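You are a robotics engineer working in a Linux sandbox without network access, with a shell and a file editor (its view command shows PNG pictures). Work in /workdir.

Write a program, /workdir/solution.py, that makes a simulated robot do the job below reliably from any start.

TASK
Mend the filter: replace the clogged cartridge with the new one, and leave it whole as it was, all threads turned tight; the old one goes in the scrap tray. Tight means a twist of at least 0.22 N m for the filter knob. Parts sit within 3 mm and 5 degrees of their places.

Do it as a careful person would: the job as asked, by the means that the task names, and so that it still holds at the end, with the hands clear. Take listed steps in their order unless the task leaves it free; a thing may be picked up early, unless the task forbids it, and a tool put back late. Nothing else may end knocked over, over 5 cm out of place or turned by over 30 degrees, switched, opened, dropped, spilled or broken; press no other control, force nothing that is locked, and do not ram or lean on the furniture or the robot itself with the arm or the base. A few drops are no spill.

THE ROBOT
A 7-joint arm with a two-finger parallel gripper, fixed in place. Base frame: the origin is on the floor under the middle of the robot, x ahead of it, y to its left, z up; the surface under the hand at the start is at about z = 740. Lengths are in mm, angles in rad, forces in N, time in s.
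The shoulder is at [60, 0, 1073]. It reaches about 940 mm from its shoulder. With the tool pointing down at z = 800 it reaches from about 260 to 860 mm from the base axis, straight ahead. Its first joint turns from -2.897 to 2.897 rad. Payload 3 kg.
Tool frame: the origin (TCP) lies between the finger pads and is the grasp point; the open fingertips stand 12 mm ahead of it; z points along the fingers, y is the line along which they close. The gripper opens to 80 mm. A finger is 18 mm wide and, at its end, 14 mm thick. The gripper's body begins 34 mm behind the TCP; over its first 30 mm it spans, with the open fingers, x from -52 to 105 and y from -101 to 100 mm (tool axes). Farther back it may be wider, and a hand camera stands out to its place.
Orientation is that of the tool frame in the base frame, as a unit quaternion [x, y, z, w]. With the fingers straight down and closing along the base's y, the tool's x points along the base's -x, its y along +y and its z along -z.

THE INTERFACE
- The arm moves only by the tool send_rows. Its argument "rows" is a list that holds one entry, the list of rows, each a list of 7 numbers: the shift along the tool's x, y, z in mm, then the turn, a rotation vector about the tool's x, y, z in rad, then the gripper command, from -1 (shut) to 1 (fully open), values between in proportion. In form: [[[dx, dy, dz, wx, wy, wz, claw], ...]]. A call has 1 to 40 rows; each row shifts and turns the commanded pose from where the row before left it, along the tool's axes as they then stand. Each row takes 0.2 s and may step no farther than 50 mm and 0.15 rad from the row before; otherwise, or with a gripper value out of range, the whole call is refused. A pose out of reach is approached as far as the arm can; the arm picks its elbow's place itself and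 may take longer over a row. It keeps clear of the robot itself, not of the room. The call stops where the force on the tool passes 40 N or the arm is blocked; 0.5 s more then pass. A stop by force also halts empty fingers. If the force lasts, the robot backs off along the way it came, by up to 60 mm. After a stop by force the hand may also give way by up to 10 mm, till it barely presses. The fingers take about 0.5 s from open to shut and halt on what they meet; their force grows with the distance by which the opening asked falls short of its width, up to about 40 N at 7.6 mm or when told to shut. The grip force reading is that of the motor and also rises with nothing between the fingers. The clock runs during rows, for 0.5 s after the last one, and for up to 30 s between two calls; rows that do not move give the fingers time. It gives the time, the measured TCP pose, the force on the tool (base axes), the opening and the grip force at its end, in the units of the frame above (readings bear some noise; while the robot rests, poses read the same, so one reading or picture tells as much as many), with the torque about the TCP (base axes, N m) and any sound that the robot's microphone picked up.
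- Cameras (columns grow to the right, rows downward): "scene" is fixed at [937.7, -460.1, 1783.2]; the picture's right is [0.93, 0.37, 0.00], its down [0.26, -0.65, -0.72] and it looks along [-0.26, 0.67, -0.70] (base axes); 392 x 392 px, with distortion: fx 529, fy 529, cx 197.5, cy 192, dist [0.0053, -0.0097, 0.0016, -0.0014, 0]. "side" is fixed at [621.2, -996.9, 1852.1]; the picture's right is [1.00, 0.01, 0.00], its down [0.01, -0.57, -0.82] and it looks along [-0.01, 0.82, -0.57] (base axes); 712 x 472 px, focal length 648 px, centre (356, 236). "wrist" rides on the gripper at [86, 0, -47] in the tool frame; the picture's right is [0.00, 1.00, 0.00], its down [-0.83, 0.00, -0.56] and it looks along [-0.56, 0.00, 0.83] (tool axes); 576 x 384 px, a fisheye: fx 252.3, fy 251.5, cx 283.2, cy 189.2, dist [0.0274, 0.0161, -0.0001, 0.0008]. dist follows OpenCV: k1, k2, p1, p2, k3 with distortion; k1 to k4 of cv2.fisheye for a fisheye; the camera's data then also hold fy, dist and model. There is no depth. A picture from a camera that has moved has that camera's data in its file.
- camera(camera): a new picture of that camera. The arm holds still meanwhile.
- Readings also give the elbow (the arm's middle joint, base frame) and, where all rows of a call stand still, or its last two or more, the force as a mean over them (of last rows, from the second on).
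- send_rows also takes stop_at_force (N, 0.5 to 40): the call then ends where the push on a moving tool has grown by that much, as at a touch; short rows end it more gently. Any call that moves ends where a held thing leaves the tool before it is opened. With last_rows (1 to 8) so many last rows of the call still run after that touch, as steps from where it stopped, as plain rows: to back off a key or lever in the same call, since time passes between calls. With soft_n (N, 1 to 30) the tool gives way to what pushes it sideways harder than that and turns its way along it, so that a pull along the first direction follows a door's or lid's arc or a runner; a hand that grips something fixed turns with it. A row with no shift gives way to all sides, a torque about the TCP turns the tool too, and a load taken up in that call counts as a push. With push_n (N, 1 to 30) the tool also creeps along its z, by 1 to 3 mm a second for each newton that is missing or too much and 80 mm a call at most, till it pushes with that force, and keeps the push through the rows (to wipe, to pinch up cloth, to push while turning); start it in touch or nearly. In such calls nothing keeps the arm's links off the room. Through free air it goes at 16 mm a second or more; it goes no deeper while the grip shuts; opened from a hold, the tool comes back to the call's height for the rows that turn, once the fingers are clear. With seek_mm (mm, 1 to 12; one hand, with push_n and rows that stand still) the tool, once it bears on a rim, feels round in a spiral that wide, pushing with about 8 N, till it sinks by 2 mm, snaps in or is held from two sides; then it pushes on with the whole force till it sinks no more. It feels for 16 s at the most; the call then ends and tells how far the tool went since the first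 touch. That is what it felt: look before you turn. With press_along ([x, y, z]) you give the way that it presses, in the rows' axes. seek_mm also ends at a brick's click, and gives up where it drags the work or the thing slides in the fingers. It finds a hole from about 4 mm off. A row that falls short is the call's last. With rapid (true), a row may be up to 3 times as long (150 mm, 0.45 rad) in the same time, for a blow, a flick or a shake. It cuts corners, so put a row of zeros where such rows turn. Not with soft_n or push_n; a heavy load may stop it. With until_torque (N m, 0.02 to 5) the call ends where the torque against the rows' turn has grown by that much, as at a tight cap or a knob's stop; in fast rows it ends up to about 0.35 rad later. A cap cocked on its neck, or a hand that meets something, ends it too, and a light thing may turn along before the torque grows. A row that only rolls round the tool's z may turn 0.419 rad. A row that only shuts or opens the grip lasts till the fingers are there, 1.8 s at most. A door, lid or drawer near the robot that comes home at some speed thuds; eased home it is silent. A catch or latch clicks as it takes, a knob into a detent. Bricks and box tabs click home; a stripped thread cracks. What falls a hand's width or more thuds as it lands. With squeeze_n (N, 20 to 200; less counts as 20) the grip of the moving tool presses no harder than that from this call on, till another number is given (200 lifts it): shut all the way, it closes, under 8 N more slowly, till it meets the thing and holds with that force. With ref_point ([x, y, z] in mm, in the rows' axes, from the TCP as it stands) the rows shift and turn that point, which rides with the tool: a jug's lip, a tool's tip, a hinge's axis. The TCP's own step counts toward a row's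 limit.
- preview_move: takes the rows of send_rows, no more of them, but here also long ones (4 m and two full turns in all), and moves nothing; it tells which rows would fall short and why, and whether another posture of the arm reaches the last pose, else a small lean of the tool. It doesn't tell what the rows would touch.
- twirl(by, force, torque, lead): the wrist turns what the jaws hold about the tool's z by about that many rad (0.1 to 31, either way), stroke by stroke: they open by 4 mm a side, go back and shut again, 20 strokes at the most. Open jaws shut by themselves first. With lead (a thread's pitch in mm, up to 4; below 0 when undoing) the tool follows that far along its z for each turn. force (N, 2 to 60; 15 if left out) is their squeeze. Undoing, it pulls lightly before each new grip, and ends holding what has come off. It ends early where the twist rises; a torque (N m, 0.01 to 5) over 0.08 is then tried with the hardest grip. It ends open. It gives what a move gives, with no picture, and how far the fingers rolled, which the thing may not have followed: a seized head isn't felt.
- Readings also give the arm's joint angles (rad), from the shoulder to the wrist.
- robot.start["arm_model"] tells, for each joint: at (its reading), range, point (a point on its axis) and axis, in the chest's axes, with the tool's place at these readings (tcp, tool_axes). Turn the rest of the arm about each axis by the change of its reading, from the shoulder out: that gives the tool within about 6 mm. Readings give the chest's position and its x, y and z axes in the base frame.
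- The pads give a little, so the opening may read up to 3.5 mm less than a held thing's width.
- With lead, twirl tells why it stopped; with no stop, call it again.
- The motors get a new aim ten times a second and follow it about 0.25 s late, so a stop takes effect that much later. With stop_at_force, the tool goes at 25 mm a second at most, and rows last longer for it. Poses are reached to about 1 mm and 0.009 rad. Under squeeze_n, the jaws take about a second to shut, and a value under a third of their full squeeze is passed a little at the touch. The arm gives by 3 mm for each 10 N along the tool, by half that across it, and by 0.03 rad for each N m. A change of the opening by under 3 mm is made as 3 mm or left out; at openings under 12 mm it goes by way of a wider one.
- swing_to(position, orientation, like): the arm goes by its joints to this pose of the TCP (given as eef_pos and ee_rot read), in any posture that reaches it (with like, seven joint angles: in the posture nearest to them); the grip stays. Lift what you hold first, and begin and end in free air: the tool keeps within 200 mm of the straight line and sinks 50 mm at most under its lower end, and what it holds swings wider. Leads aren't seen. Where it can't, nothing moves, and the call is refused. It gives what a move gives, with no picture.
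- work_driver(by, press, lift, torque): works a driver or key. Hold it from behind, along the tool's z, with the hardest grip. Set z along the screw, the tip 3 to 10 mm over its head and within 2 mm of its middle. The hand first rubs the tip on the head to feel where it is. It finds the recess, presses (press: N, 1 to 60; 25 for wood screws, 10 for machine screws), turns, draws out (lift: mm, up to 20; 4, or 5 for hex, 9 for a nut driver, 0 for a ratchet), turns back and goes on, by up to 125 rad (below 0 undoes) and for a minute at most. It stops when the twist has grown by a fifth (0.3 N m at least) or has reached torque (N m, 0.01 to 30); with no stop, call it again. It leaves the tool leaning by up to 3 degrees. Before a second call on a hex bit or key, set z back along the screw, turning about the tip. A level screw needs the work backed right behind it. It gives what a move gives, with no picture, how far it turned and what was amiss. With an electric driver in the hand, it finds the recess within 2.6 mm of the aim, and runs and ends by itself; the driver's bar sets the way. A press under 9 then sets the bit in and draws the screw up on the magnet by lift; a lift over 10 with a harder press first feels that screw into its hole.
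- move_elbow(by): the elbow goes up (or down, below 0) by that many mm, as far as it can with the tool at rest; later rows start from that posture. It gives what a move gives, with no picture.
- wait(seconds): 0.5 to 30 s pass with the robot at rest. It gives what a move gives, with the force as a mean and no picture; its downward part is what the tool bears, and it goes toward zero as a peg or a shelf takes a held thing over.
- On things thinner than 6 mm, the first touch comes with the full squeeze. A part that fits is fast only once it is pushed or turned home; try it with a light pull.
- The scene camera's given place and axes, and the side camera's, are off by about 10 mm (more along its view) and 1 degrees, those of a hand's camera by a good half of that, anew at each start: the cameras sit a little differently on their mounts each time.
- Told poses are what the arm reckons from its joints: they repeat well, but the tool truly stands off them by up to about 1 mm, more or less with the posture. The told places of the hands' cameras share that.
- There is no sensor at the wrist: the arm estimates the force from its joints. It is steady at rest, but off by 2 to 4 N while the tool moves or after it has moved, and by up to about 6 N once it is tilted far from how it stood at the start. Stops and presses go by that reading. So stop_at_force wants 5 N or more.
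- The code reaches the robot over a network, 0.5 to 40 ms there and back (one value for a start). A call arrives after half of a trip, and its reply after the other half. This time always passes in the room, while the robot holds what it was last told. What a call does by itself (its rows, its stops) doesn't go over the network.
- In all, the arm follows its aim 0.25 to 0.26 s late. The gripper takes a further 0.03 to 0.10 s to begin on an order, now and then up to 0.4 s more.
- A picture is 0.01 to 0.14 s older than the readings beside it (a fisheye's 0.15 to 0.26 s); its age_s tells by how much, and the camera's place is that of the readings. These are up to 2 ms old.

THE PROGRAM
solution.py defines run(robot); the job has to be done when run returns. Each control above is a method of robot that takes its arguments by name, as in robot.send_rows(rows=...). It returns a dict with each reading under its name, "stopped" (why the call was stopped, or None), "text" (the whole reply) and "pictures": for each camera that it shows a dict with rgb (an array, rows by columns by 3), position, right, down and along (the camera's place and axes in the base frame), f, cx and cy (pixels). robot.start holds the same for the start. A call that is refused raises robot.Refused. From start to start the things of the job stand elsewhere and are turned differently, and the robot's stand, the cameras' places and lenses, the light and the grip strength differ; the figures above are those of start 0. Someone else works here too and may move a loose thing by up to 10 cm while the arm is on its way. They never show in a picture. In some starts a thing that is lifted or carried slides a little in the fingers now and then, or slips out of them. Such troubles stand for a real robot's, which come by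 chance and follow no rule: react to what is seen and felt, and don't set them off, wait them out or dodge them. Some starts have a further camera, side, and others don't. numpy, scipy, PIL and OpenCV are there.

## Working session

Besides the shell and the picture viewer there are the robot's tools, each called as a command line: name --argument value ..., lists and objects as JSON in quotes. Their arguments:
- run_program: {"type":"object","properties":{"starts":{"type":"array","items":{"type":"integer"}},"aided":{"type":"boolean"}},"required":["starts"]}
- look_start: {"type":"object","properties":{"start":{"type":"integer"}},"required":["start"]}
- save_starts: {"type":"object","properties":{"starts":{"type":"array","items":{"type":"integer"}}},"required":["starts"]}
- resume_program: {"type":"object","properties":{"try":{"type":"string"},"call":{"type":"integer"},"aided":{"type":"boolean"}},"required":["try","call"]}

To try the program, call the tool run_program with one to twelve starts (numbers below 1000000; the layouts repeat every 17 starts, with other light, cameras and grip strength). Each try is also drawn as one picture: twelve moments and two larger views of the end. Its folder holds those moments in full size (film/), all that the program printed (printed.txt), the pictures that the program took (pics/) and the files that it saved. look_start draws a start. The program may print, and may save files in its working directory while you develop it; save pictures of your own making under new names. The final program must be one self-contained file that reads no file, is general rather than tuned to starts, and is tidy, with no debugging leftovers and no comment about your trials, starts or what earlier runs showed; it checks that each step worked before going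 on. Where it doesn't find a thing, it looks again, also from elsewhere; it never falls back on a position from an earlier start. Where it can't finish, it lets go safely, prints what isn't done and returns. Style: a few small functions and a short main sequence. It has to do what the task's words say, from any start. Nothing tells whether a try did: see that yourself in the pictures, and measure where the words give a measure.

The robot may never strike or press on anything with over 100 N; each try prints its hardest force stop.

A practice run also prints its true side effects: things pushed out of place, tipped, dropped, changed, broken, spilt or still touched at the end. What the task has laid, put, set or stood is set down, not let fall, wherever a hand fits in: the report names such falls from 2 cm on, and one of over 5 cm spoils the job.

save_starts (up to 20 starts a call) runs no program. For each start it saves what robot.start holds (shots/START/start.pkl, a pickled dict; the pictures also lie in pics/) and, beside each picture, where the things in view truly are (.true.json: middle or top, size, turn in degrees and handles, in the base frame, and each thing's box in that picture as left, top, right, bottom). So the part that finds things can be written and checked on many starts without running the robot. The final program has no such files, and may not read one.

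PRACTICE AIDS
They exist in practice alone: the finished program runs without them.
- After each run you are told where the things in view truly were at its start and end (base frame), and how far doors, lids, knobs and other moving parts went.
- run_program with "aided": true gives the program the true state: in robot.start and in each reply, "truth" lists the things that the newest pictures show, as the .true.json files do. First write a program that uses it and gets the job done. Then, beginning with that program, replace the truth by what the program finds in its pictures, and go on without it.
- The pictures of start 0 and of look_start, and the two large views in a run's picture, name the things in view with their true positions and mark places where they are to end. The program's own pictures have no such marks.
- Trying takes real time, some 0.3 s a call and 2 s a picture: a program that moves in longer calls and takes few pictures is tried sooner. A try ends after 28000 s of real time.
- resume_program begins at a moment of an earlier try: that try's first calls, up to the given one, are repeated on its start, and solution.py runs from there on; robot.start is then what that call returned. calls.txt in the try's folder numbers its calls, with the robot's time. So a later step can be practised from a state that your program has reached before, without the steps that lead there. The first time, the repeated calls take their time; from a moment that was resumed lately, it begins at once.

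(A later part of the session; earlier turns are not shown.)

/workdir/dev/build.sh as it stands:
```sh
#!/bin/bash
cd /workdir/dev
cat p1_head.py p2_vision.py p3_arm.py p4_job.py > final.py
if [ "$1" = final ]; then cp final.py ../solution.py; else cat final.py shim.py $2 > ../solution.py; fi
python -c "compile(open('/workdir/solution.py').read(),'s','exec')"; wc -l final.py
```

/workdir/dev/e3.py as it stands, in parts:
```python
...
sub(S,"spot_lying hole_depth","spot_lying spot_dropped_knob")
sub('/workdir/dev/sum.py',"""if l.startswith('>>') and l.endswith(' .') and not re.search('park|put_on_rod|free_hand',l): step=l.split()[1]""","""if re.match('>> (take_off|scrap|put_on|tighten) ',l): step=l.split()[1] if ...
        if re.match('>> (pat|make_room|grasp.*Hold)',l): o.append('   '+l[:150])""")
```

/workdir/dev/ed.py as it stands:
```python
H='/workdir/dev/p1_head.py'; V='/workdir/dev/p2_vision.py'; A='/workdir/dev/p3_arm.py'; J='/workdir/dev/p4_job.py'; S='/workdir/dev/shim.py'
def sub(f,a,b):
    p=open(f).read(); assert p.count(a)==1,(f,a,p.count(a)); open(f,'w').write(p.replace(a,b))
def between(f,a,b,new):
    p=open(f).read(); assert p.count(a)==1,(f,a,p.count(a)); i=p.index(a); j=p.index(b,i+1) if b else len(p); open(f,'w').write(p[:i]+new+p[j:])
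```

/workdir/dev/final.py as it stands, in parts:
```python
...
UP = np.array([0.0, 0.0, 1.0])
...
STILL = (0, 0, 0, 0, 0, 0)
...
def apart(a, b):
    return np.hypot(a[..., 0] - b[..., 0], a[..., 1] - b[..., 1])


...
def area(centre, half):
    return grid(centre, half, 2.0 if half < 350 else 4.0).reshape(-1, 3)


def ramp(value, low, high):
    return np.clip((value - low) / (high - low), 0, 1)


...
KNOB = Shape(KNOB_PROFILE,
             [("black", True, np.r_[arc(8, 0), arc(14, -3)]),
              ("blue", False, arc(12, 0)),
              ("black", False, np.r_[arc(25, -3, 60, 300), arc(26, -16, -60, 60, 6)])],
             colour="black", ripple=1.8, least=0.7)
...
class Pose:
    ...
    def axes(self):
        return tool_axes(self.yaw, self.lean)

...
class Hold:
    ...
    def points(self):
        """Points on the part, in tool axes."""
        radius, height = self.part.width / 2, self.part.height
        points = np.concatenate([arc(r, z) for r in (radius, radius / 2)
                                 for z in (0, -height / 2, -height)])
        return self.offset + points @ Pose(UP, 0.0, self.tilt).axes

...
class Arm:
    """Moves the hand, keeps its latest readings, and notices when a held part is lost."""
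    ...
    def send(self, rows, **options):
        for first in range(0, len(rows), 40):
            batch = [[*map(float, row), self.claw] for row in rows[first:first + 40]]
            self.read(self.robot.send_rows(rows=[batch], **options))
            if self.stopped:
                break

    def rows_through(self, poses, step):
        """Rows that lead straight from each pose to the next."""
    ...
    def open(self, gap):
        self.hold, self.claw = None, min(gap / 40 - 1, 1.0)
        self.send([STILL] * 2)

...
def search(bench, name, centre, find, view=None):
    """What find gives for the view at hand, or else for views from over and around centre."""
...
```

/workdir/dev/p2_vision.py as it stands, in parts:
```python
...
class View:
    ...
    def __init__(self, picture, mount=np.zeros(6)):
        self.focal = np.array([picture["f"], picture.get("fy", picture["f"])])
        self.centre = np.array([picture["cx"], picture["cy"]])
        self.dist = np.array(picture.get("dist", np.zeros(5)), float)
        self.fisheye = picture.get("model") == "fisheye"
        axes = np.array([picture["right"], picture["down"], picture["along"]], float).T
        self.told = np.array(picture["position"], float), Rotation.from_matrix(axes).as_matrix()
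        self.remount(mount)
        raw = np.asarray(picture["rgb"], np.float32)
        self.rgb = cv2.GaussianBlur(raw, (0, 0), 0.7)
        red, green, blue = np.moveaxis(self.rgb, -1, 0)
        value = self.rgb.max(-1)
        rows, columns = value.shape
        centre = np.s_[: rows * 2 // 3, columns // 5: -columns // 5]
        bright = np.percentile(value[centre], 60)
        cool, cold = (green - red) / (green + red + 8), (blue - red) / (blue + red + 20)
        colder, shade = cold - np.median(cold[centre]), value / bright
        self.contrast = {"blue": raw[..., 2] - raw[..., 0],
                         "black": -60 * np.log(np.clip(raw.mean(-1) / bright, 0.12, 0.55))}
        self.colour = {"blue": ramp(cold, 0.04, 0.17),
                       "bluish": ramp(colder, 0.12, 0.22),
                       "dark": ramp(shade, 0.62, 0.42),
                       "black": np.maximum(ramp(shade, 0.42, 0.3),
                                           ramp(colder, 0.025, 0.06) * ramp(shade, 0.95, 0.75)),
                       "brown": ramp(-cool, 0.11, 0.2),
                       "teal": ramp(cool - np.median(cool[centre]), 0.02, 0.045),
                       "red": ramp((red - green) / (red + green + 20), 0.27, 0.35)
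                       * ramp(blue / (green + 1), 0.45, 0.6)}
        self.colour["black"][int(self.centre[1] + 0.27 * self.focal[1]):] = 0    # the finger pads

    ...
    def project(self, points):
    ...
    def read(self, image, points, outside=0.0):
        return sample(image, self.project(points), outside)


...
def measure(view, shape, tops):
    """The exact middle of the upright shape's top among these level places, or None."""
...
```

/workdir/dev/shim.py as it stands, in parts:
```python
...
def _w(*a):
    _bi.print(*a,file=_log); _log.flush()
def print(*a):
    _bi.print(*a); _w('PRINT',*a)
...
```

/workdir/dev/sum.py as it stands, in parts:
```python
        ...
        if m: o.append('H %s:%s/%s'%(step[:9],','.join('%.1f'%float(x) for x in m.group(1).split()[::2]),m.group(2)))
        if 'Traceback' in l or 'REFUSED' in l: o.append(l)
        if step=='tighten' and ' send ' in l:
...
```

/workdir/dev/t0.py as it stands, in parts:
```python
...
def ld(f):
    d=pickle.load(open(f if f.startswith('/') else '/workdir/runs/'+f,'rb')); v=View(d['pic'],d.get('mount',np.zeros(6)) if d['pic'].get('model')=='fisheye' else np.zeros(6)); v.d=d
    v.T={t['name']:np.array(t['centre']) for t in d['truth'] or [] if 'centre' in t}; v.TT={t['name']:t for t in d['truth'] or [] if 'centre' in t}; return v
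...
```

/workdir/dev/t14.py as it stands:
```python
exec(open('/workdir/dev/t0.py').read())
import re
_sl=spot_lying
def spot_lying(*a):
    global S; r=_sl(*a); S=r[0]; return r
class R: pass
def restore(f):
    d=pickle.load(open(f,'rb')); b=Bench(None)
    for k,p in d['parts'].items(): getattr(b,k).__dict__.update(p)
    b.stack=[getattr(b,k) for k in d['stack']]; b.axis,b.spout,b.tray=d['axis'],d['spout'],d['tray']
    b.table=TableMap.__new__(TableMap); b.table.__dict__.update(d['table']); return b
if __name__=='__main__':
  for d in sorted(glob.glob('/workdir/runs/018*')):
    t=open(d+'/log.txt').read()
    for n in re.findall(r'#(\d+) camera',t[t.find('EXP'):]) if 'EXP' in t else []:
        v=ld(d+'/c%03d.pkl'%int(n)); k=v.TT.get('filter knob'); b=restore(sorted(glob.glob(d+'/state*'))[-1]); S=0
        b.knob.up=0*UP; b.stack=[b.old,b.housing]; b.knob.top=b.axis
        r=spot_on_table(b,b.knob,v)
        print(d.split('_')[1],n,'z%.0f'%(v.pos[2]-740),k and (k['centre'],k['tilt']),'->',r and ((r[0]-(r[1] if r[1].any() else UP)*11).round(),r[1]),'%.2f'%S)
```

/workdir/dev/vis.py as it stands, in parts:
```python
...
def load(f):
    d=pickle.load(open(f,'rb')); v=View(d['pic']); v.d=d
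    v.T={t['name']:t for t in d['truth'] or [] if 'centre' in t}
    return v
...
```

View /workdir/dev/v.png

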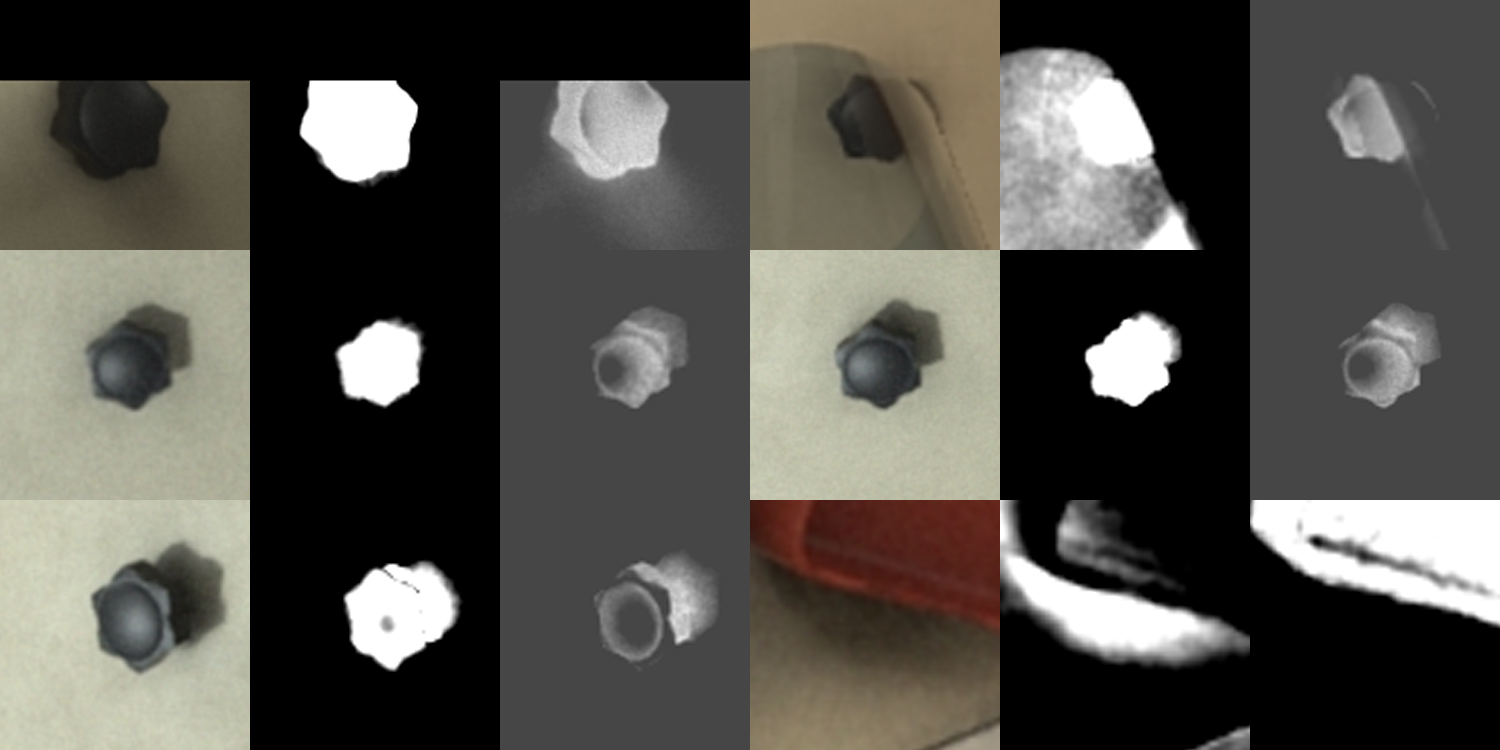

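```bash
cd /workdir/dev && cat > t17.py <<'EOF'
__name__='x'; exec(open('/workdir/dev/t14.py').read())
import os
if not os.path.exists('KU.pkl'):
    L=[]
    for d in sorted(sum([glob.glob('/workdir/runs/%s*'%a) for a in ('013','014','017','018')],[])):
        for f in sorted(glob.glob(d+'/c[0-9]*.pkl')):
            dd=pickle.load(open(f,'rb')); k=[t for t in dd['truth'] or [] if t['name']=='filter knob' and 'centre' in t]
            if not k or not 749<k[0]['centre'][2]<753 or k[0]['tilt']>3 or dd['pic'].get('model')!='fisheye' or dd['gap']<50 or 55<dd['gap']<58: continue
            v=ld(f); c=np.array(k[0]['centre'])+11*UP; u=v.project(c)
            if 60<u[0]<516 and 50<u[1]<235 and apart(v.pos,c)<200: L.append((f,c))
    pickle.dump(L,open('KU.pkl','wb'))
L=pickle.load(open('KU.pkl','rb')); print(len(L))
def variants(v):
    raw=np.asarray(v.d['pic']['rgb'],np.float32); red,green,blue=np.moveaxis(v.rgb,-1,0); value=v.rgb.max(-1)
    centre=np.s_[:256,115:-115]; bright=np.percentile(value[centre],60)
    cold=(blue-red)/(blue+red+20); colder=cold-np.median(cold[centre]); lg=-60*np.log(np.clip(raw.mean(-1)/bright,0.12,0.55))
    return {'now':lg,'map':60*v.colour['black'],'tint':400*np.clip(colder,0,0.12),'mix':0.3*lg+400*np.clip(colder,0,0.1),'mix2':0.15*lg+600*np.clip(colder,0.01,0.07),
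      'prod':(lg-35)*(0.25+ramp(colder,0.02,0.06)),'mix3':0.2*lg+50*ramp(colder,0.025,0.06)*ramp(value/bright,0.95,0.75)}
R={}
for f,c in L:
    v=ld(f)
    for k,m in variants(v).items():
        v.contrast['black']=m; r=measure(v,KNOB,area(c+[3,-5,0],40)); R.setdefault(k,[]).append(np.nan if r is None else apart(r,c))
for k,e in R.items():
    e=np.array(e); print(k,'miss',np.isnan(e).sum(),'med %.1f p90 %.1f max %.1f'%(np.nanmedian(e),np.nanpercentile(e,90),np.nanmax(e)),[L[i][0][14:-4] for i in np.nonzero(~(e<2.7))[0]][:8])
EOF
python t17.py
```

```text
93
now miss 0 med 1.4 p90 3.1 max 4.6 ['014_start27/c132', '017_start27/c048', '017_start27/c052', '017_start27/c065', '017_start27/c069', '017_start27/c101', '017_start27/c120', '017_start27/c122']
map miss 1 med 1.5 p90 3.6 max 4.8 ['013_start11/c140', '013_start12/c116', '013_start12/c138', '013_start15/c121', '013_start5/c113', '013_start5/c135', '014_start22/c110', '014_start27/c132']
tint miss 74 med 1.0 p90 2.0 max 2.3 ['013_start1/c121', '013_start1/c124', '013_start1/c148', '013_start1/c151', '013_start10/c140', '013_start10/c143', '013_start11/c115', '013_start11/c118']
mix miss 24 med 1.1 p90 2.0 max 3.3 ['013_start1/c121', '013_start1/c124', '013_start12/c116', '013_start12/c138', '013_start16/c136', '013_start2/c137', '013_start5/c110', '013_start5/c113']
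mix2 miss 52 med 1.1 p90 1.9 max 2.2 ['013_start1/c121', '013_start1/c124', '013_start1/c151', '013_start10/c143', '013_start11/c115', '013_start11/c118', '013_start12/c116', '013_start12/c138']
prod miss 43 med 1.2 p90 2.1 max 3.9 ['013_start1/c121', '013_start1/c124', '013_start1/c148', '013_start1/c151', '013_start10/c143', '013_start11/c115', '013_start12/c116', '013_start12/c138']
mix3 miss 56 med 1.2 p90 2.1 max 2.7 ['013_start1/c121', '013_start1/c124', '013_start1/c148', '013_start1/c151', '013_start10/c143', '013_start11/c115', '013_start11/c118', '013_start11/c140']
```

```bash
cd /workdir/dev && python - <<'EOF'
p=open('t17.py').read()
i=p.index("    return {'now'"); j=p.index('R={}')
p=p[:i]+'''    c2=(blue-red)/(blue+red+4); c2=c2-np.median(c2[centre])
    return {'a':lg+400*np.clip(colder,0,0.15),'b':lg+1000*np.clip(colder,0,0.1),'c':lg+600*np.clip(c2,0,0.12),'d':0.6*lg+1000*np.clip(c2,0,0.1),'e':lg+1500*np.clip(colder,0.01,0.08),'f':0.6*lg+600*np.clip(c2,0,0.15)}
'''+p[j:]
open('t17.py','w').write(p)
EOF
python t17.py; for d in ../runs/017*; do echo $d; grep -A14 ">> stand" $d/log.txt | head -9 | grep -E "STOP touch" | tail -1 | cut -c1-150; grep -m1 -E "TRUE.*K\[[-0-9., ]*751" $d/log.txt | grep -oE "K\[[^]]*\]"; done
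```

```text
93
a miss 0 med 1.1 p90 2.6 max 4.3 ['014_start27/c132', '017_start27/c052', '017_start27/c065', '017_start27/c069', '017_start27/c101', '017_start27/c120', '017_start27/c122', '017_start27/c145']
b miss 1 med 1.0 p90 2.2 max 3.2 ['014_start22/c110', '017_start27/c052', '017_start27/c069', '017_start27/c122', '017_start27/c145', '018_start2/c066']
c miss 1 med 1.0 p90 2.4 max 4.1 ['014_start27/c132', '017_start27/c052', '017_start27/c065', '017_start27/c069', '017_start27/c101', '017_start27/c120', '017_start27/c122', '017_start27/c145']
d miss 24 med 1.1 p90 2.1 max 7.5 ['013_start1/c121', '013_start1/c148', '013_start11/c115', '013_start15/c118', '013_start17/c132', '013_start5/c110', '013_start7/c110', '013_start7/c131']
e miss 6 med 1.0 p90 1.8 max 2.6 ['013_start1/c121', '013_start11/c115', '013_start5/c110', '014_start22/c110', '017_start27/c052', '018_start2/c066']
f miss 4 med 1.1 p90 2.2 max 3.2 ['013_start1/c121', '013_start5/c110', '014_start22/c110', '014_start28/c111', '017_start27/c101', '017_start27/c122', '018_start2/c066']
../runs/017_start0
K[604.0, 160.0, 751.0]
../runs/017_start14
K[526.0, 510.0, 751.0]
../runs/017_start18
K[285.0, 408.0, 751.0]
../runs/017_start19
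K[438.0, -435.0, 751.0]
../runs/017_start20
K[627.0, 71.0, 751.0]
../runs/017_start23
K[627.0, 141.0, 751.0]
../runs/017_start25
K[671.0, 95.0, 751.0]
../runs/017_start27
K[716.0, 58.0, 751.0]
../runs/017_start6
K[582.0, 161.0, 751.0]
../runs/017_start8
K[671.0, 94.0, 751.0]
```

```bash
cd /workdir/dev && python - <<'EOF'
from ed import *
sub(V,'''                         "black": -60 * np.log(np.clip(raw.mean(-1) / bright, 0.12, 0.55))}''','''                         "black": 800 * np.clip(colder, 0, 0.1)
                         - 60 * np.log(np.clip(raw.mean(-1) / bright, 0.12, 0.55))}''')
EOF
cat > x_drop.py <<'EOF'

# test fixture: lets go of the part at a random place of one or two carries
_move=Arm.move; _plan={}; _count={}
def _move2(s,pose,via=(),within=3.0):
    if s.hold and len(via):
        n=s.hold.part.name; k=_count[n]=_count.get(n,0)+1
        if (n,k) in _plan:
            rows=s.rows_through([*via,pose],12); m=max(1,int(len(rows)*_plan.pop((n,k)))); h=s.hold
            s.send(rows[:m]); s.hold=None; _w('INJECT drop',n,k,'at',s.pos,'bottom',(s.pos+h.points()@s.axes.T)[:,2].min()-740)
            s.claw=(h.part.width+5)/40-1; s.send((rows[m:]+[STILL]*3)[:3]); s.hold=h; s.claw=-1.0; s.send([STILL]*3)
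            via=()
    return _move(s,pose,via,within)
Arm.move=_move2
_run2=run
def run(robot):
    rng=np.random.default_rng(int(abs(robot.start['pictures']['scene']['position'][0])*10)+SEED)
    for i in rng.choice(len(CASES),COUNT,replace=False): _plan[CASES[i]]=rng.uniform(0.1,1)
    _w('PLAN',_plan); _run2(robot)
ALL=[('knob',1),('housing',1),('clogged cartridge',1),('new cartridge',1),('housing',2),('knob',2)]
SEED=0; COUNT=1; CASES=[('knob',1),('knob',2)]
EOF
./build.sh dev x_drop.py; cat >> sum.py <<'EOF'
EOF
python - <<'EOF'
p=open('/workdir/dev/sum.py').read()
p=p.replace("        if 'Traceback' in l","        if l.startswith('INJECT'): o.append('  '+l)\n        if 'Traceback' in l")
open('/workdir/dev/sum.py','w').write(p)
EOF
```

```text
1264 final.py
```

run_program --starts '[1,2,3,4,5,7,10,27]' --aided true

```text
start 1: the program ran to its end; ended at 1216 s after 417 calls; force stops 1, the hardest at 40 N; side effects: none; picture: runs/019_start1/film.png
truly, at the start (base frame, mm): cartridge middle [588.0, 543.0, 789.0], turned 37.0 degrees; clear filter housing middle [385.0, 548.0, 818.0], turned -45.0 degrees; filter knob middle [385.0, 548.0, 883.0], turned -45.0 degrees; clogged cartridge middle [385.0, 548.0, 813.0], turned -45.0 degrees; scrap tray top [144.0, 606.0, 744.0], turned -21.0 degrees; scrap tray middle [144.0, 606.0, 752.0], turned -21.0 degrees
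truly, at the end (base frame, mm): cartridge middle [382.0, 547.0, 813.0], turned 17.0 degrees; clear filter housing middle [382.0, 548.0, 818.0], turned -71.0 degrees; filter knob middle [382.0, 547.0, 883.0], turned -107.0 degrees; clogged cartridge middle [143.0, 611.0, 793.0], turned -43.0 degrees; scrap tray top [144.0, 606.0, 744.0], turned -21.0 degrees; filter base middle [389.0, 542.0, 813.0], turned -49.0 degrees; filter leaflet middle [643.0, 692.0, 873.0], turned -45.0 degrees; scrap tray middle [144.0, 606.0, 752.0], turned -21.0 degrees; torch canister middle [587.0, 332.0, 775.0], turned -45.0 degrees; syrup caddy leaflet middle [404.0, 934.0, 873.0], turned 135.0 degrees
Trying to take the knob off: the knob slipped out of the fingers
Trying to take the knob off: the knob does not stay upright
The filter has its new cartridge and is closed tight; the old one is in the tray.

start 2: the program ran to its end; ended at 810 s after 225 calls; force stops 0; side effects: none; picture: runs/019_start2/film.png
truly, at the start (base frame, mm): cartridge middle [648.0, -582.0, 789.0], turned 177.0 degrees; clear filter housing middle [610.0, -435.0, 818.0], turned -90.0 degrees; filter knob middle [610.0, -435.0, 883.0], turned -90.0 degrees; clogged cartridge middle [610.0, -435.0, 813.0], turned -90.0 degrees; scrap tray top [508.0, -151.0, 744.0], turned -74.0 degrees; scrap tray middle [508.0, -151.0, 752.0], turned -74.0 degrees
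truly, at the end (base frame, mm): cartridge middle [610.0, -435.0, 813.0], turned -178.0 degrees; clear filter housing middle [610.0, -436.0, 818.0], turned -90.0 degrees; filter knob middle [610.0, -435.0, 883.0], turned 1.0 degrees; clogged cartridge middle [513.0, -148.0, 793.0], turned -89.0 degrees; scrap tray top [508.0, -151.0, 744.0], turned -74.0 degrees; filter base middle [611.0, -444.0, 813.0], turned -91.0 degrees; filter leaflet middle [894.0, -515.0, 873.0], turned -90.0 degrees; torch canister middle [600.0, -730.0, 775.0], turned -90.0 degrees; scrap tray middle [508.0, -151.0, 752.0], turned -74.0 degrees; syrup caddy leaflet middle [896.0, -175.0, 873.0], turned 90.0 degrees
Trying to screw the knob on: the knob slipped out of the fingers
The filter has its new cartridge and is closed tight; the old one is in the tray.

start 3: the program ran to its end; ended at 770 s after 209 calls; force stops 0; side effects: none; picture: runs/019_start3/film.png
truly, at the start (base frame, mm): cartridge middle [902.0, 17.0, 789.0], turned -39.0 degrees; clear filter housing middle [774.0, 159.0, 818.0], turned -45.0 degrees; filter knob middle [774.0, 159.0, 883.0], turned -45.0 degrees; clogged cartridge middle [774.0, 159.0, 813.0], turned -45.0 degrees; scrap tray top [586.0, 429.0, 744.0], turned -77.0 degrees; scrap tray middle [586.0, 429.0, 752.0], turned -77.0 degrees
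truly, at the end (base frame, mm): cartridge middle [773.0, 159.0, 813.0], turned -39.0 degrees; clear filter housing middle [775.0, 160.0, 818.0], turned -45.0 degrees; filter knob middle [774.0, 159.0, 883.0], turned -147.0 degrees; clogged cartridge middle [588.0, 433.0, 793.0], turned -39.0 degrees; scrap tray top [586.0, 429.0, 744.0], turned -77.0 degrees; filter base middle [782.0, 154.0, 813.0], turned -45.0 degrees; filter leaflet middle [1032.0, 303.0, 873.0], turned -45.0 degrees; torch canister middle [976.0, -57.0, 775.0], turned -45.0 degrees; scrap tray middle [586.0, 429.0, 752.0], turned -77.0 degrees; syrup caddy leaflet middle [793.0, 545.0, 873.0], turned 135.0 degrees
Trying to screw the knob on: the knob slipped out of the fingers
The filter has its new cartridge and is closed tight; the old one is in the tray.

start 4: the program ran to its end; ended at 842 s after 234 calls; force stops 0; side effects: none; picture: runs/019_start4/film.png
truly, at the start (base frame, mm): cartridge middle [861.0, 263.0, 789.0], turned -105.0 degrees; clear filter housing middle [704.0, 301.0, 818.0], turned -45.0 degrees; filter knob middle [704.0, 301.0, 883.0], turned -45.0 degrees; clogged cartridge middle [704.0, 301.0, 813.0], turned -45.0 degrees; scrap tray top [478.0, 460.0, 744.0], turned -65.0 degrees
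truly, at the end (base frame, mm): cartridge middle [704.0, 300.0, 813.0], turned -109.0 degrees; clear filter housing middle [704.0, 300.0, 818.0], turned -48.0 degrees; filter knob middle [703.0, 300.0, 883.0], turned -11.0 degrees; clogged cartridge middle [481.0, 463.0, 793.0], turned -44.0 degrees; scrap tray top [478.0, 460.0, 744.0], turned -65.0 degrees; filter base middle [711.0, 294.0, 813.0], turned -46.0 degrees; filter leaflet middle [961.0, 445.0, 873.0], turned -45.0 degrees; torch canister middle [905.0, 85.0, 775.0], turned -45.0 degrees; scrap tray middle [478.0, 460.0, 752.0], turned -65.0 degrees; syrup caddy leaflet middle [722.0, 687.0, 873.0], turned 135.0 degrees
Trying to screw the knob on: the knob slipped out of the fingers
The filter has its new cartridge and is closed tight; the old one is in the tray.

start 5: the program ran to its end; ended at 1116 s after 366 calls; force stops 0; side effects: none; picture: runs/019_start5/film.png
truly, at the start (base frame, mm): cartridge middle [817.0, 85.0, 789.0], turned -148.0 degrees; clear filter housing middle [739.0, 265.0, 818.0], turned -45.0 degrees; filter knob middle [739.0, 265.0, 883.0], turned -45.0 degrees; clogged cartridge middle [739.0, 265.0, 813.0], turned -45.0 degrees; scrap tray top [491.0, 385.0, 744.0], turned -29.0 degrees
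truly, at the end (base frame, mm): cartridge middle [740.0, 265.0, 813.0], turned -145.0 degrees; clear filter housing middle [740.0, 265.0, 818.0], turned -47.0 degrees; filter knob middle [739.0, 265.0, 883.0], turned -77.0 degrees; clogged cartridge middle [488.0, 392.0, 793.0], turned -45.0 degrees; scrap tray top [491.0, 385.0, 744.0], turned -29.0 degrees; filter base middle [747.0, 260.0, 813.0], turned -47.0 degrees; filter leaflet middle [996.0, 409.0, 873.0], turned -45.0 degrees; torch canister middle [940.0, 49.0, 775.0], turned -45.0 degrees; scrap tray middle [491.0, 385.0, 752.0], turned -29.0 degrees; syrup caddy leaflet middle [758.0, 651.0, 873.0], turned 135.0 degrees
Trying to take the knob off: the knob slipped out of the fingers
Trying to take the knob off: the fingers missed the knob
Trying to take the knob off: the fingers missed the knob
Trying to take the knob off: the fingers missed the knob
Trying to take the knob off: the fingers missed the knob
Trying to take the knob off: the fingers missed the knob
Trying to take the knob off: the fingers missed the knob
The filter has its new cartridge and is closed tight; the old one is in the tray.

start 7: the program ran to its end; ended at 729 s after 200 calls; force stops 0; side effects: none; picture: runs/019_start7/film.png
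truly, at the start (base frame, mm): cartridge middle [782.0, 172.0, 789.0], turned -85.0 degrees; clear filter housing middle [704.0, 300.0, 818.0], turned -45.0 degrees; filter knob middle [704.0, 300.0, 883.0], turned -45.0 degrees; clogged cartridge middle [704.0, 300.0, 813.0], turned -45.0 degrees; scrap tray top [555.0, 544.0, 744.0], turned -35.0 degrees
truly, at the end (base frame, mm): cartridge middle [704.0, 301.0, 813.0], turned -85.0 degrees; clear filter housing middle [704.0, 301.0, 818.0], turned -46.0 degrees; filter knob middle [703.0, 300.0, 883.0], turned -58.0 degrees; clogged cartridge middle [553.0, 551.0, 793.0], turned -42.0 degrees; scrap tray top [555.0, 544.0, 744.0], turned -35.0 degrees; filter base middle [711.0, 295.0, 813.0], turned -46.0 degrees; filter leaflet middle [961.0, 444.0, 873.0], turned -45.0 degrees; torch canister middle [905.0, 85.0, 775.0], turned -45.0 degrees; scrap tray middle [555.0, 544.0, 752.0], turned -35.0 degrees; syrup caddy leaflet middle [722.0, 687.0, 873.0], turned 135.0 degrees
Trying to screw the knob on: the knob slipped out of the fingers
The filter has its new cartridge and is closed tight; the old one is in the tray.

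start 10: the program ran to its end; ended at 768 s after 206 calls; force stops 0; side effects: none; picture: runs/019_start10/film.png
truly, at the start (base frame, mm): cartridge middle [866.0, 98.0, 789.0], turned -3.0 degrees; clear filter housing middle [704.0, 230.0, 818.0], turned -45.0 degrees; filter knob middle [704.0, 230.0, 883.0], turned -45.0 degrees; clogged cartridge middle [704.0, 230.0, 813.0], turned -45.0 degrees; scrap tray top [579.0, 479.0, 744.0], turned -72.0 degrees
truly, at the end (base frame, mm): cartridge middle [704.0, 229.0, 813.0], turned -6.0 degrees; clear filter housing middle [704.0, 230.0, 818.0], turned -39.0 degrees; filter knob middle [704.0, 229.0, 883.0], turned -135.0 degrees; clogged cartridge middle [582.0, 483.0, 793.0], turned -23.0 degrees; scrap tray top [579.0, 479.0, 744.0], turned -72.0 degrees; filter base middle [712.0, 225.0, 813.0], turned -39.0 degrees; filter leaflet middle [961.0, 374.0, 873.0], turned -45.0 degrees; torch canister middle [905.0, 14.0, 775.0], turned -45.0 degrees; scrap tray middle [579.0, 479.0, 752.0], turned -72.0 degrees; syrup caddy leaflet middle [722.0, 616.0, 873.0], turned 135.0 degrees
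Trying to screw the knob on: the knob slipped out of the fingers
The filter has its new cartridge and is closed tight; the old one is in the tray.

start 27: the program ran to its end; ended at 1242 s after 414 calls; force stops 0; side effects: none; picture: runs/019_start27/film.png
truly, at the start (base frame, mm): cartridge middle [866.0, 98.0, 789.0], turned -3.0 degrees; clear filter housing middle [704.0, 230.0, 818.0], turned -45.0 degrees; filter knob middle [704.0, 230.0, 883.0], turned -45.0 degrees; clogged cartridge middle [704.0, 230.0, 813.0], turned -45.0 degrees; scrap tray top [579.0, 479.0, 744.0], turned -72.0 degrees
truly, at the end (base frame, mm): cartridge middle [703.0, 230.0, 813.0], turned -12.0 degrees; clear filter housing middle [703.0, 230.0, 818.0], turned -46.0 degrees; filter knob middle [703.0, 230.0, 883.0], turned 136.0 degrees; clogged cartridge middle [580.0, 481.0, 793.0], turned -23.0 degrees; scrap tray top [579.0, 479.0, 744.0], turned -72.0 degrees; filter base middle [711.0, 225.0, 813.0], turned -46.0 degrees; filter leaflet middle [961.0, 374.0, 873.0], turned -45.0 degrees; torch canister middle [905.0, 14.0, 775.0], turned -45.0 degrees; scrap tray middle [579.0, 479.0, 752.0], turned -72.0 degrees; syrup caddy leaflet middle [722.0, 616.0, 873.0], turned 135.0 degrees
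Trying to take the knob off: the knob slipped out of the fingers
Trying to take the knob off: the knob does not stay upright
The filter has its new cartridge and is closed tight; the old one is in the tray.
```

```bash
cd /workdir/dev && cat > rec.py <<'EOF'
import sys,re
L=open('/workdir/runs/%s/log.txt'%sys.argv[1]).read().split('\n'); key=sys.argv[2]; on=False; last=''; n=0
for l in L:
    if l.startswith('INJECT') or 'slipped' in l: on=True
    if not on: continue
    if 'TRUE' in l:
        m=re.search(key+r'\[[^]]*\] y\S+ t\S+',l); s=m and m[0].replace('.0','')
        if s and s!=last: print('    T',s); last=s
    elif re.match(r'INJECT|PRINT|>> (pat|grasp|make|stand|take|put|scrap|screw)',l) or re.search('= (spot_on_table|choose)',l) or ('STOP' in l and 'twir' not in l) or 'squeeze' in l:
        l=re.sub(r'\s+',' ',l.replace('= spot_on_table .','see').replace("{'stop_at_force': 7}",'').replace('= choose .','ch')); print(l[:170]); n+=1
    if n>int(sys.argv[3]): break
EOF
python rec.py 019_start1 K 60
```

```text
INJECT drop knob 1 at [341.3 486.5 864.7] bottom 108.77853714114428
PRINT Trying to take the knob off: the knob slipped out of the fingers
>> take_off . knob
    T K[427, 442, 751] y-117 t180
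 see knob . -> ([426.86 440.53 740. ],[-0. -0. -1.]) 
 see knob . -> ([426.92 440.98 740. ],[-0. -0. -1.]) 
 ch knob . -> (Pose([426.9 441. 758. ] yaw-az 20 tilt 25),Hold(knob [ 7.6 0. 16.3] tilt -155 turn 100)) 
>> grasp . knob Hold(knob [ 7.6 0. 16.3] tilt -155 turn 100)
 #58 send 2r [0. 0. 0.] c-1.00 {'squeeze_n': 30} t285.3 [427.0, 442.0, 757.8] F [0.4, -1.7, -0.6] Tz -0.01 gap 36.4 
 ch knob . -> (Pose([426.2 374.4 760.7] yaw-az -99 tilt -55)) 
    T K[423, 379, 843] y93 t100
>> stand . [422.15 379.92 740. ]
 #63 send 33r [-81. 0.6 56.9] c-1.00 t306.0 [426.1, 374.0, 761.6] F [1.4, -2.0, -2.1] Tz 0.11 gap 36.3 STOP stopped in row 30: touch 
    T K[427, 379, 758] y35 t90
 see knob . -> ([419.95 388.68 758.5 ],[-0.56 0.83 0. ]) 
 ch knob . -> (Pose([423.3 383.7 758.5] yaw-az 78 tilt 0),Hold(knob [-6. 0. 0.] tilt 90 turn -90)) 
>> grasp . knob Hold(knob [-6. 0. 0.] tilt 90 turn -90)
 #78 send 2r [0. 0. 0.] c-1.00 {'squeeze_n': 30} t343.7 [422.8, 383.6, 759.0] F [-1.1, -2.3, -0.3] Tz -0.09 gap 37.0 
 ch knob . -> (Pose([419.9 384.4 757.9] yaw-az 69 tilt 0)) 
    T K[423, 379, 772] y27 t90
>> stand . [422.15 379.92 740. ]
 #82 send 10r [-0.2 -0.7 29.4] c-1.00 t349.0 [420.3, 384.9, 759.0] F [1.4, -1.5, -0.6] Tz 0.0 gap 37.0 STOP stopped in row 7: touch 
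    T K[422, 379, 758] y27 t90
 see knob . -> ([416.71 389.76 758.5 ],[-0.44 0.9 0. ]) 
 ch knob . -> (Pose([419.3 384.4 758.5] yaw-az 69 tilt 0),Hold(knob [-6. 0. 0.] tilt 90 turn -90)) 
>> grasp . knob Hold(knob [-6. 0. 0.] tilt 90 turn -90)
 #97 send 2r [0. 0. 0.] c-1.00 {'squeeze_n': 30} t384.8 [419.9, 384.2, 758.8] F [0.3, -2.7, -0.1] Tz -0.14 gap 37.1 
 ch knob . -> (Pose([419.9 384.4 757.9] yaw-az 69 tilt 0)) 
    T K[422, 379, 771] y28 t90
>> stand . [422.15 379.92 740. ]
 #101 send 10r [-0.1 -0.2 29.4] c-1.00 t389.9 [420.3, 384.7, 758.7] F [1.1, -1.9, -1.3] Tz 0.05 gap 36.9 STOP stopped in row 7: touch 
    T K[422, 380, 758] y28 t90
 see knob . -> ([416.86 390.32 758.5 ],[-0.45 0.89 0. ]) 
 ch knob . -> (Pose([419.6 385. 758.5] yaw-az 70 tilt 0),Hold(knob [-6. -0. 0.] tilt 90 turn -90)) 
>> grasp . knob Hold(knob [-6. -0. 0.] tilt 90 turn -90)
 #117 send 2r [0. 0. 0.] c-1.00 {'squeeze_n': 30} t427.1 [419.8, 384.6, 758.2] F [0.5, -3.2, -1.1] Tz 0.04 gap 36.9 
 ch knob . -> (Pose([419.9 384.4 757.9] yaw-az 69 tilt 0)) 
    T K[422, 380, 773] y27 t90
>> stand . [422.15 379.92 740. ]
 #121 send 11r [-0.2 -0. 30.1] c-1.00 t432.2 [419.7, 384.2, 758.2] F [1.3, -2.4, -1.2] Tz 0.0 gap 36.9 STOP stopped in row 7: the force on the tool passed its limit at 40
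    T K[422, 379, 758] y27 t90
 see knob . -> ([416.58 389.66 758.5 ],[-0.45 0.89 0. ]) 
 ch knob . -> (Pose([419.3 384.3 758.5] yaw-az 70 tilt 0),Hold(knob [-6. 0. 0.] tilt 90 turn -90)) 
>> grasp . knob Hold(knob [-6. 0. 0.] tilt 90 turn -90)
 #136 send 2r [0. 0. 0.] c-1.00 {'squeeze_n': 30} t468.0 [418.9, 384.0, 759.7] F [0.9, -2.0, -2.4] Tz -0.03 gap 37.0 stops so far: 1, the hardest at 40 N
 ch knob . -> (Pose([419.9 384.4 757.9] yaw-az 69 tilt 0)) 
    T K[422, 379, 771] y27 t90
>> stand . [422.15 379.92 740. ]
 #140 send 10r [ 0.1 0.2 29.5] c-1.00 t473.0 [419.7, 384.8, 759.4] F [0.7, -1.4, 0.4] Tz -0.08 gap 37.0 STOP stopped in row 7: touch stops so far: 1, the hardest at 40 N
    T K[422, 379, 758] y27 t90
 see knob . -> ([416.62 390.06 758.5 ],[-0.44 0.9 0. ]) 
 ch knob . -> (Pose([419.2 384.7 758.5] yaw-az 69 tilt 0),Hold(knob [-6. -0. 0.] tilt 90 turn -90)) 
>> grasp . knob Hold(knob [-6. -0. 0.] tilt 90 turn -90)
 #157 send 2r [0. 0. 0.] c-1.00 {'squeeze_n': 30} t511.5 [419.2, 385.0, 758.1] F [-0.9, 1.3, -1.4] Tz 0.07 gap 36.9 stops so far: 1, the hardest at 40 N
 ch knob . -> (Pose([419.9 384.4 757.9] yaw-az 69 tilt 0)) 
    T K[422, 379, 773] y27 t90
>> stand . [422.15 379.92 740. ]
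 #161 send 11r [ 0. -0. 30.4] c-1.00 t516.7 [420.2, 384.2, 758.1] F [0.9, -2.1, -1.5] Tz 0.05 gap 36.9 STOP stopped in row 8: touch stops so far: 1, the hardest at 40 N
    T K[423, 379, 758] y27 t90
 see knob . -> ([417.23 388.93 758.5 ],[-0.44 0.9 0. ]) 
 ch knob . -> (Pose([419.9 383.5 758.5] yaw-az 69 tilt 0),Hold(knob [-6. -0. 0.] tilt 90 turn -90)) 
>> grasp . knob Hold(knob [-6. -0. 0.] tilt 90 turn -90)
 #178 send 2r [0. 0. 0.] c-1.00 {'squeeze_n': 30} t555.2 [419.5, 383.5, 758.4] F [0.6, -2.3, -1.3] Tz -0.1 gap 36.9 stops so far: 1, the hardest at 40 N
 ch knob . -> (Pose([419.9 384.4 757.9] yaw-az 69 tilt 0)) 
    T K[422, 380, 773] y28 t90
>> stand . [422.15 379.92 740. ]
 #182 send 11r [-0.5 0.1 30. ] c-1.00 t560.5 [420.0, 385.0, 758.3] F [1.8, -2.2, 0.2] Tz 0.02 gap 36.9 STOP stopped in row 8: touch stops so far: 1, the hardest at 40 N
    T K[422, 379, 758] y27 t90
 see knob . -> ([416.8 389.69 758.5 ],[-0.45 0.89 0. ]) 
 ch knob . -> (Pose([419.5 384.3 758.5] yaw-az 70 tilt 0),Hold(knob [-6. -0. 0.] tilt 90 turn -90)) 
>> grasp . knob Hold(knob [-6. -0. 0.] tilt 90 turn -90)
 #198 send 2r [0. 0. 0.] c-1.00 {'squeeze_n': 30} t597.6 [419.6, 384.6, 757.7] F [1.6, -1.4, 0.0] Tz -0.01 gap 37.0 stops so far: 1, the hardest at 40 N
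 ch knob . -> (Pose([419.9 384.4 757.9] yaw-az 69 tilt 0)) 
    T K[423, 379, 773] y26 t90
>> stand . [422.15 379.92 740. ]
 #202 send 11r [-0.1 0.2 30.1] c-1.00 t602.8 [419.2, 384.7, 757.4] F [2.3, -1.7, 0.4] Tz 0.02 gap 37.0 STOP stopped in row 7: touch stops so far: 1, the hardest at 40 N
PRINT Trying to take the knob off: the knob does not stay upright
```

```bash
cd /workdir/dev && python rec.py 019_start5 K 36; echo; python rec.py 019_start27 K 45
```

```text
INJECT drop knob 1 at [684.7 189.9 855.6] bottom 99.68434316641708
PRINT Trying to take the knob off: the knob slipped out of the fingers
>> take_off . knob
    T K[672, 115, 751] y37 t180
 see knob . -> ([670.01 113.99 740. ],[-0. -0. -1.]) 
 see knob . -> ([670.33 114.14 740. ],[-0. -0. -1.]) 
 ch knob . -> (Pose([670.3 114.1 758. ] yaw-az 0 tilt 25),Hold(knob [ 7.6 0. 16.3] tilt -155 turn 100)) 
>> grasp . knob Hold(knob [ 7.6 0. 16.3] tilt -155 turn 100)
 #61 send 2r [0. 0. 0.] c-1.00 {'squeeze_n': 30} t288.9 [671.5, 114.4, 757.7] F [2.8, 1.4, 1.2] Tz -0.06 gap 0.0 
PRINT Trying to take the knob off: the fingers missed the knob
>> make_room . knob
 see new cartridge . -> ([816.78 85.03 838. ],[0. 0. 1.]) 
 ch new cartridge . -> (Pose([816.8 85. 832. ] yaw-az -60 tilt 0),Hold(new cartridge [-0. 0. -6.] tilt 0 turn 0)) 
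 see new cartridge . -> ([816.87 84.39 838. ],[0. 0. 1.]) 
>> grasp . new cartridge
 #74 send 2r [0. 0. 0.] c-1.00 {'squeeze_n': 30} t313.9 [817.8, 83.9, 832.0] F [1.0, -0.4, -0.4] Tz 0.01 gap 43.9 
 ch new cartridge . -> (Pose([714.9 -20. 832. ] yaw-az -50 tilt 0)) 
>> stand . [714.35 -19.28 740. ]
 #79 send 11r [ 0.5 -0.1 30.5] c-1.00 t326.7 [716.3, -19.9, 832.0] F [1.1, -0.4, 0.5] Tz -0.03 gap 43.7 STOP stopped in row 8: touch 
>> take_off . knob
 see knob . -> ([747.75 127. 740. ],[-0. -0. -1.]) 
 see knob . -> ([748.02 128.11 740. ],[-0. -0. -1.]) 
 ch knob . -> (Pose([748. 128.1 758. ] yaw-az 20 tilt 35),Hold(knob [10.3 0. 14.7] tilt -145 turn 100)) 
>> grasp . knob Hold(knob [10.3 0. 14.7] tilt -145 turn 100)
 #98 send 2r [0. 0. 0.] c-1.00 {'squeeze_n': 30} t366.6 [748.4, 128.4, 758.0] F [2.0, 0.7, -1.2] Tz -0.1 gap 35.8 
 ch knob . -> (Pose([640.3 116.1 760.7] yaw-az 140 tilt -45)) 
    T K[646, 113, 776] y163 t100
>> stand . [646.35 112.72 740. ]
 #103 send 11r [-22.3 -0.1 22.7] c-1.00 t384.0 [640.8, 115.8, 761.9] F [0.0, 0.3, -0.2] Tz -0.17 gap 35.5 STOP stopped in row 8: touch 
    T K[647, 119, 758] y-117 t90
 see knob . -> ([645.5 123.99 740. ],[-0. -0. -1.]) 
 see knob . -> ([644.78 122.87 740. ],[-0. -0. -1.]) 
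 ch knob . -> (Pose([644.8 122.9 758. ] yaw-az 10 tilt 30),Hold(knob [ 9. 0. 15.6] tilt -150 turn 100)) 
>> grasp . knob Hold(knob [ 9. 0. 15.6] tilt -150 turn 100)
 #123 send 2r [0. 0. 0.] c-1.00 {'squeeze_n': 30} t430.7 [644.2, 122.5, 758.2] F [0.5, 1.7, 0.3] Tz -0.24 gap 22.1 
PRINT Trying to take the knob off: the fingers missed the knob
>> make_room . knob
>> take_off . knob
    T K[646, 123, 758] y-159 t90
 see knob . -> ([636.99 125.96 740. ],[-0. -0. -1.]) 
 see knob . -> ([637.64 125.75 740. ],[-0. -0. -1.]) 

INJECT drop knob 1 at [700.3 175.7 913.1] bottom 157.09132009513087
PRINT Trying to take the knob off: the knob slipped out of the fingers
>> take_off . knob
 see knob . -> ([765. 36.7 740. ],[-0. -0. -1.]) 
 see knob . -> ([765.57 35.88 740. ],[-0. -0. -1.]) 
 ch knob . -> (Pose([765.6 35.9 758. ] yaw-az 0 tilt 25),Hold(knob [ 7.6 -0. 16.3] tilt -155 turn 100)) 
>> grasp . knob Hold(knob [ 7.6 -0. 16.3] tilt -155 turn 100)
 #59 send 2r [0. 0. 0.] c-1.00 {'squeeze_n': 30} t285.8 [765.7, 36.2, 758.5] F [0.2, 0.3, -0.2] Tz 0.13 gap 37.0 
 ch knob . -> (Pose([724.9 51.7 760.7] yaw-az -79 tilt -55)) 
    T K[723, 58, 837] y-156 t100
>> stand . [723.15 58.39 740. ]
 #63 send 32r [-76.8 0. 53.9] c-1.00 t301.7 [724.2, 52.2, 761.6] F [-0.2, 0.9, 2.9] Tz 0.14 gap 37.0 STOP stopped in row 29: touch 
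    T K[725, 57, 758] y-164 t90
 see knob . -> ([722.43 71.38 758.5 ],[0.04 1. 0. ]) 
 ch knob . -> (Pose([722. 60.4 758.5] yaw-az 83 tilt 0),Hold(knob [-11. 0. 0.] tilt 90 turn -90)) 
>> grasp . knob Hold(knob [-11. 0. 0.] tilt 90 turn -90)
 #80 send 2r [0. 0. 0.] c-1.00 {'squeeze_n': 30} t341.9 [722.1, 59.6, 758.3] F [0.0, 1.1, 2.3] Tz 0.16 gap 38.5 
 ch knob . -> (Pose([723.2 58.4 757.9] yaw-az 80 tilt 0)) 
    T K[724, 56, 820] y-166 t90
>> stand . [723.15 58.39 740. ]
 #84 send 26r [-0.3 0.3 77.5] c-1.00 t351.0 [723.1, 59.0, 758.3] F [0.9, 1.7, 2.3] Tz 0.33 gap 38.5 STOP stopped in row 23: touch 
    T K[722, 57, 758] y-167 t90
 see knob . -> ([719.83 70.43 758.5 ],[-0.08 1. 0. ]) 
 ch knob . -> (Pose([720.7 59.5 758.5] yaw-az 89 tilt 0),Hold(knob [-11. -0. 0.] tilt 90 turn -90)) 
>> grasp . knob Hold(knob [-11. -0. 0.] tilt 90 turn -90)
 #100 send 2r [0. 0. 0.] c-1.00 {'squeeze_n': 30} t389.7 [720.3, 59.4, 758.5] F [0.9, 1.1, 1.8] Tz 0.02 gap 38.0 
 ch knob . -> (Pose([719.2 58.4 757.9] yaw-az 90 tilt 0)) 
    T K[721, 56, 821] y-167 t90
>> stand . [719.15 58.39 740. ]
 #104 send 27r [ 0.1 -0.1 78. ] c-1.00 t399.0 [719.4, 58.9, 758.3] F [1.4, 0.0, 0.8] Tz 0.23 gap 38.0 STOP stopped in row 24: touch 
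    T K[719, 56, 758] y-166 t90
 see knob . -> ([716.77 70.17 758.5 ],[-0.05 1. 0. ]) 
 ch knob . -> (Pose([717.1 64.2 758.5] yaw-az 87 tilt 0),Hold(knob [-6. 0. 0.] tilt 90 turn -90)) 
>> grasp . knob Hold(knob [-6. 0. 0.] tilt 90 turn -90)
 #121 send 2r [0. 0. 0.] c-1.00 {'squeeze_n': 30} t439.7 [716.4, 64.6, 758.5] F [1.4, 0.5, 2.9] Tz 0.11 gap 38.0 
 ch knob . -> (Pose([715.6 63.4 757.9] yaw-az 80 tilt 0)) 
    T K[716, 55, 821] y-176 t89
>> stand . [715.15 58.39 740. ]
 #125 send 27r [-0.4 0.3 78.3] c-1.00 t449.2 [715.8, 63.3, 758.6] F [1.8, 0.0, 3.1] Tz 0.16 gap 38.0 STOP stopped in row 24: touch 
    T K[702, 56, 758] y-176 t90
 see knob . -> ([700.74 70.03 758.5 ],[0.11 0.99 0. ]) 
 see knob . -> ([700.82 69.49 758.5 ],[0.06 1. 0. ]) 
 ch knob . -> (Pose([700.4 63.5 758.5] yaw-az 81 tilt 0),Hold(knob [-6. 0. 0.] tilt 90 turn -90)) 
>> grasp . knob Hold(knob [-6. 0. 0.] tilt 90 turn -90)
 #145 send 2r [0. 0. 0.] c-1.00 {'squeeze_n': 30} t494.9 [700.7, 63.4, 758.6] F [1.1, -0.5, 1.8] Tz 0.07 gap 37.8 
 ch knob . -> (Pose([695.6 63.4 757.9] yaw-az 80 tilt 0)) 
    T K[696, 56, 773] y-177 t90
>> stand . [695.15 58.39 740. ]
 #149 send 11r [ 0.6 -0.7 30.5] c-1.00 t500.2 [696.0, 63.2, 758.3] F [1.0, 0.4, 2.6] Tz 0.16 gap 37.8 STOP stopped in row 8: touch 
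    T K[682, 57, 758] y-178 t90
 see knob . -> ([680.68 70.45 758.5 ],[0.13 0.99 0. ]) 
 see knob . -> ([681.42 70.21 758.5 ],[0.1 1. 0. ]) 
 ch knob . -> (Pose([680.8 64.2 758.5] yaw-az 78 tilt 0),Hold(knob [-6. 0. 0.] tilt 90 turn -90)) 
>> grasp . knob Hold(knob [-6. 0. 0.] tilt 90 turn -90)
 #169 send 2r [0. 0. 0.] c-1.00 {'squeeze_n': 30} t545.8 [680.3, 63.9, 759.1] F [1.5, 1.0, 2.9] Tz 0.13 gap 38.0 
 ch knob . -> (Pose([679.6 63.4 757.9] yaw-az 80 tilt 0)) 
```

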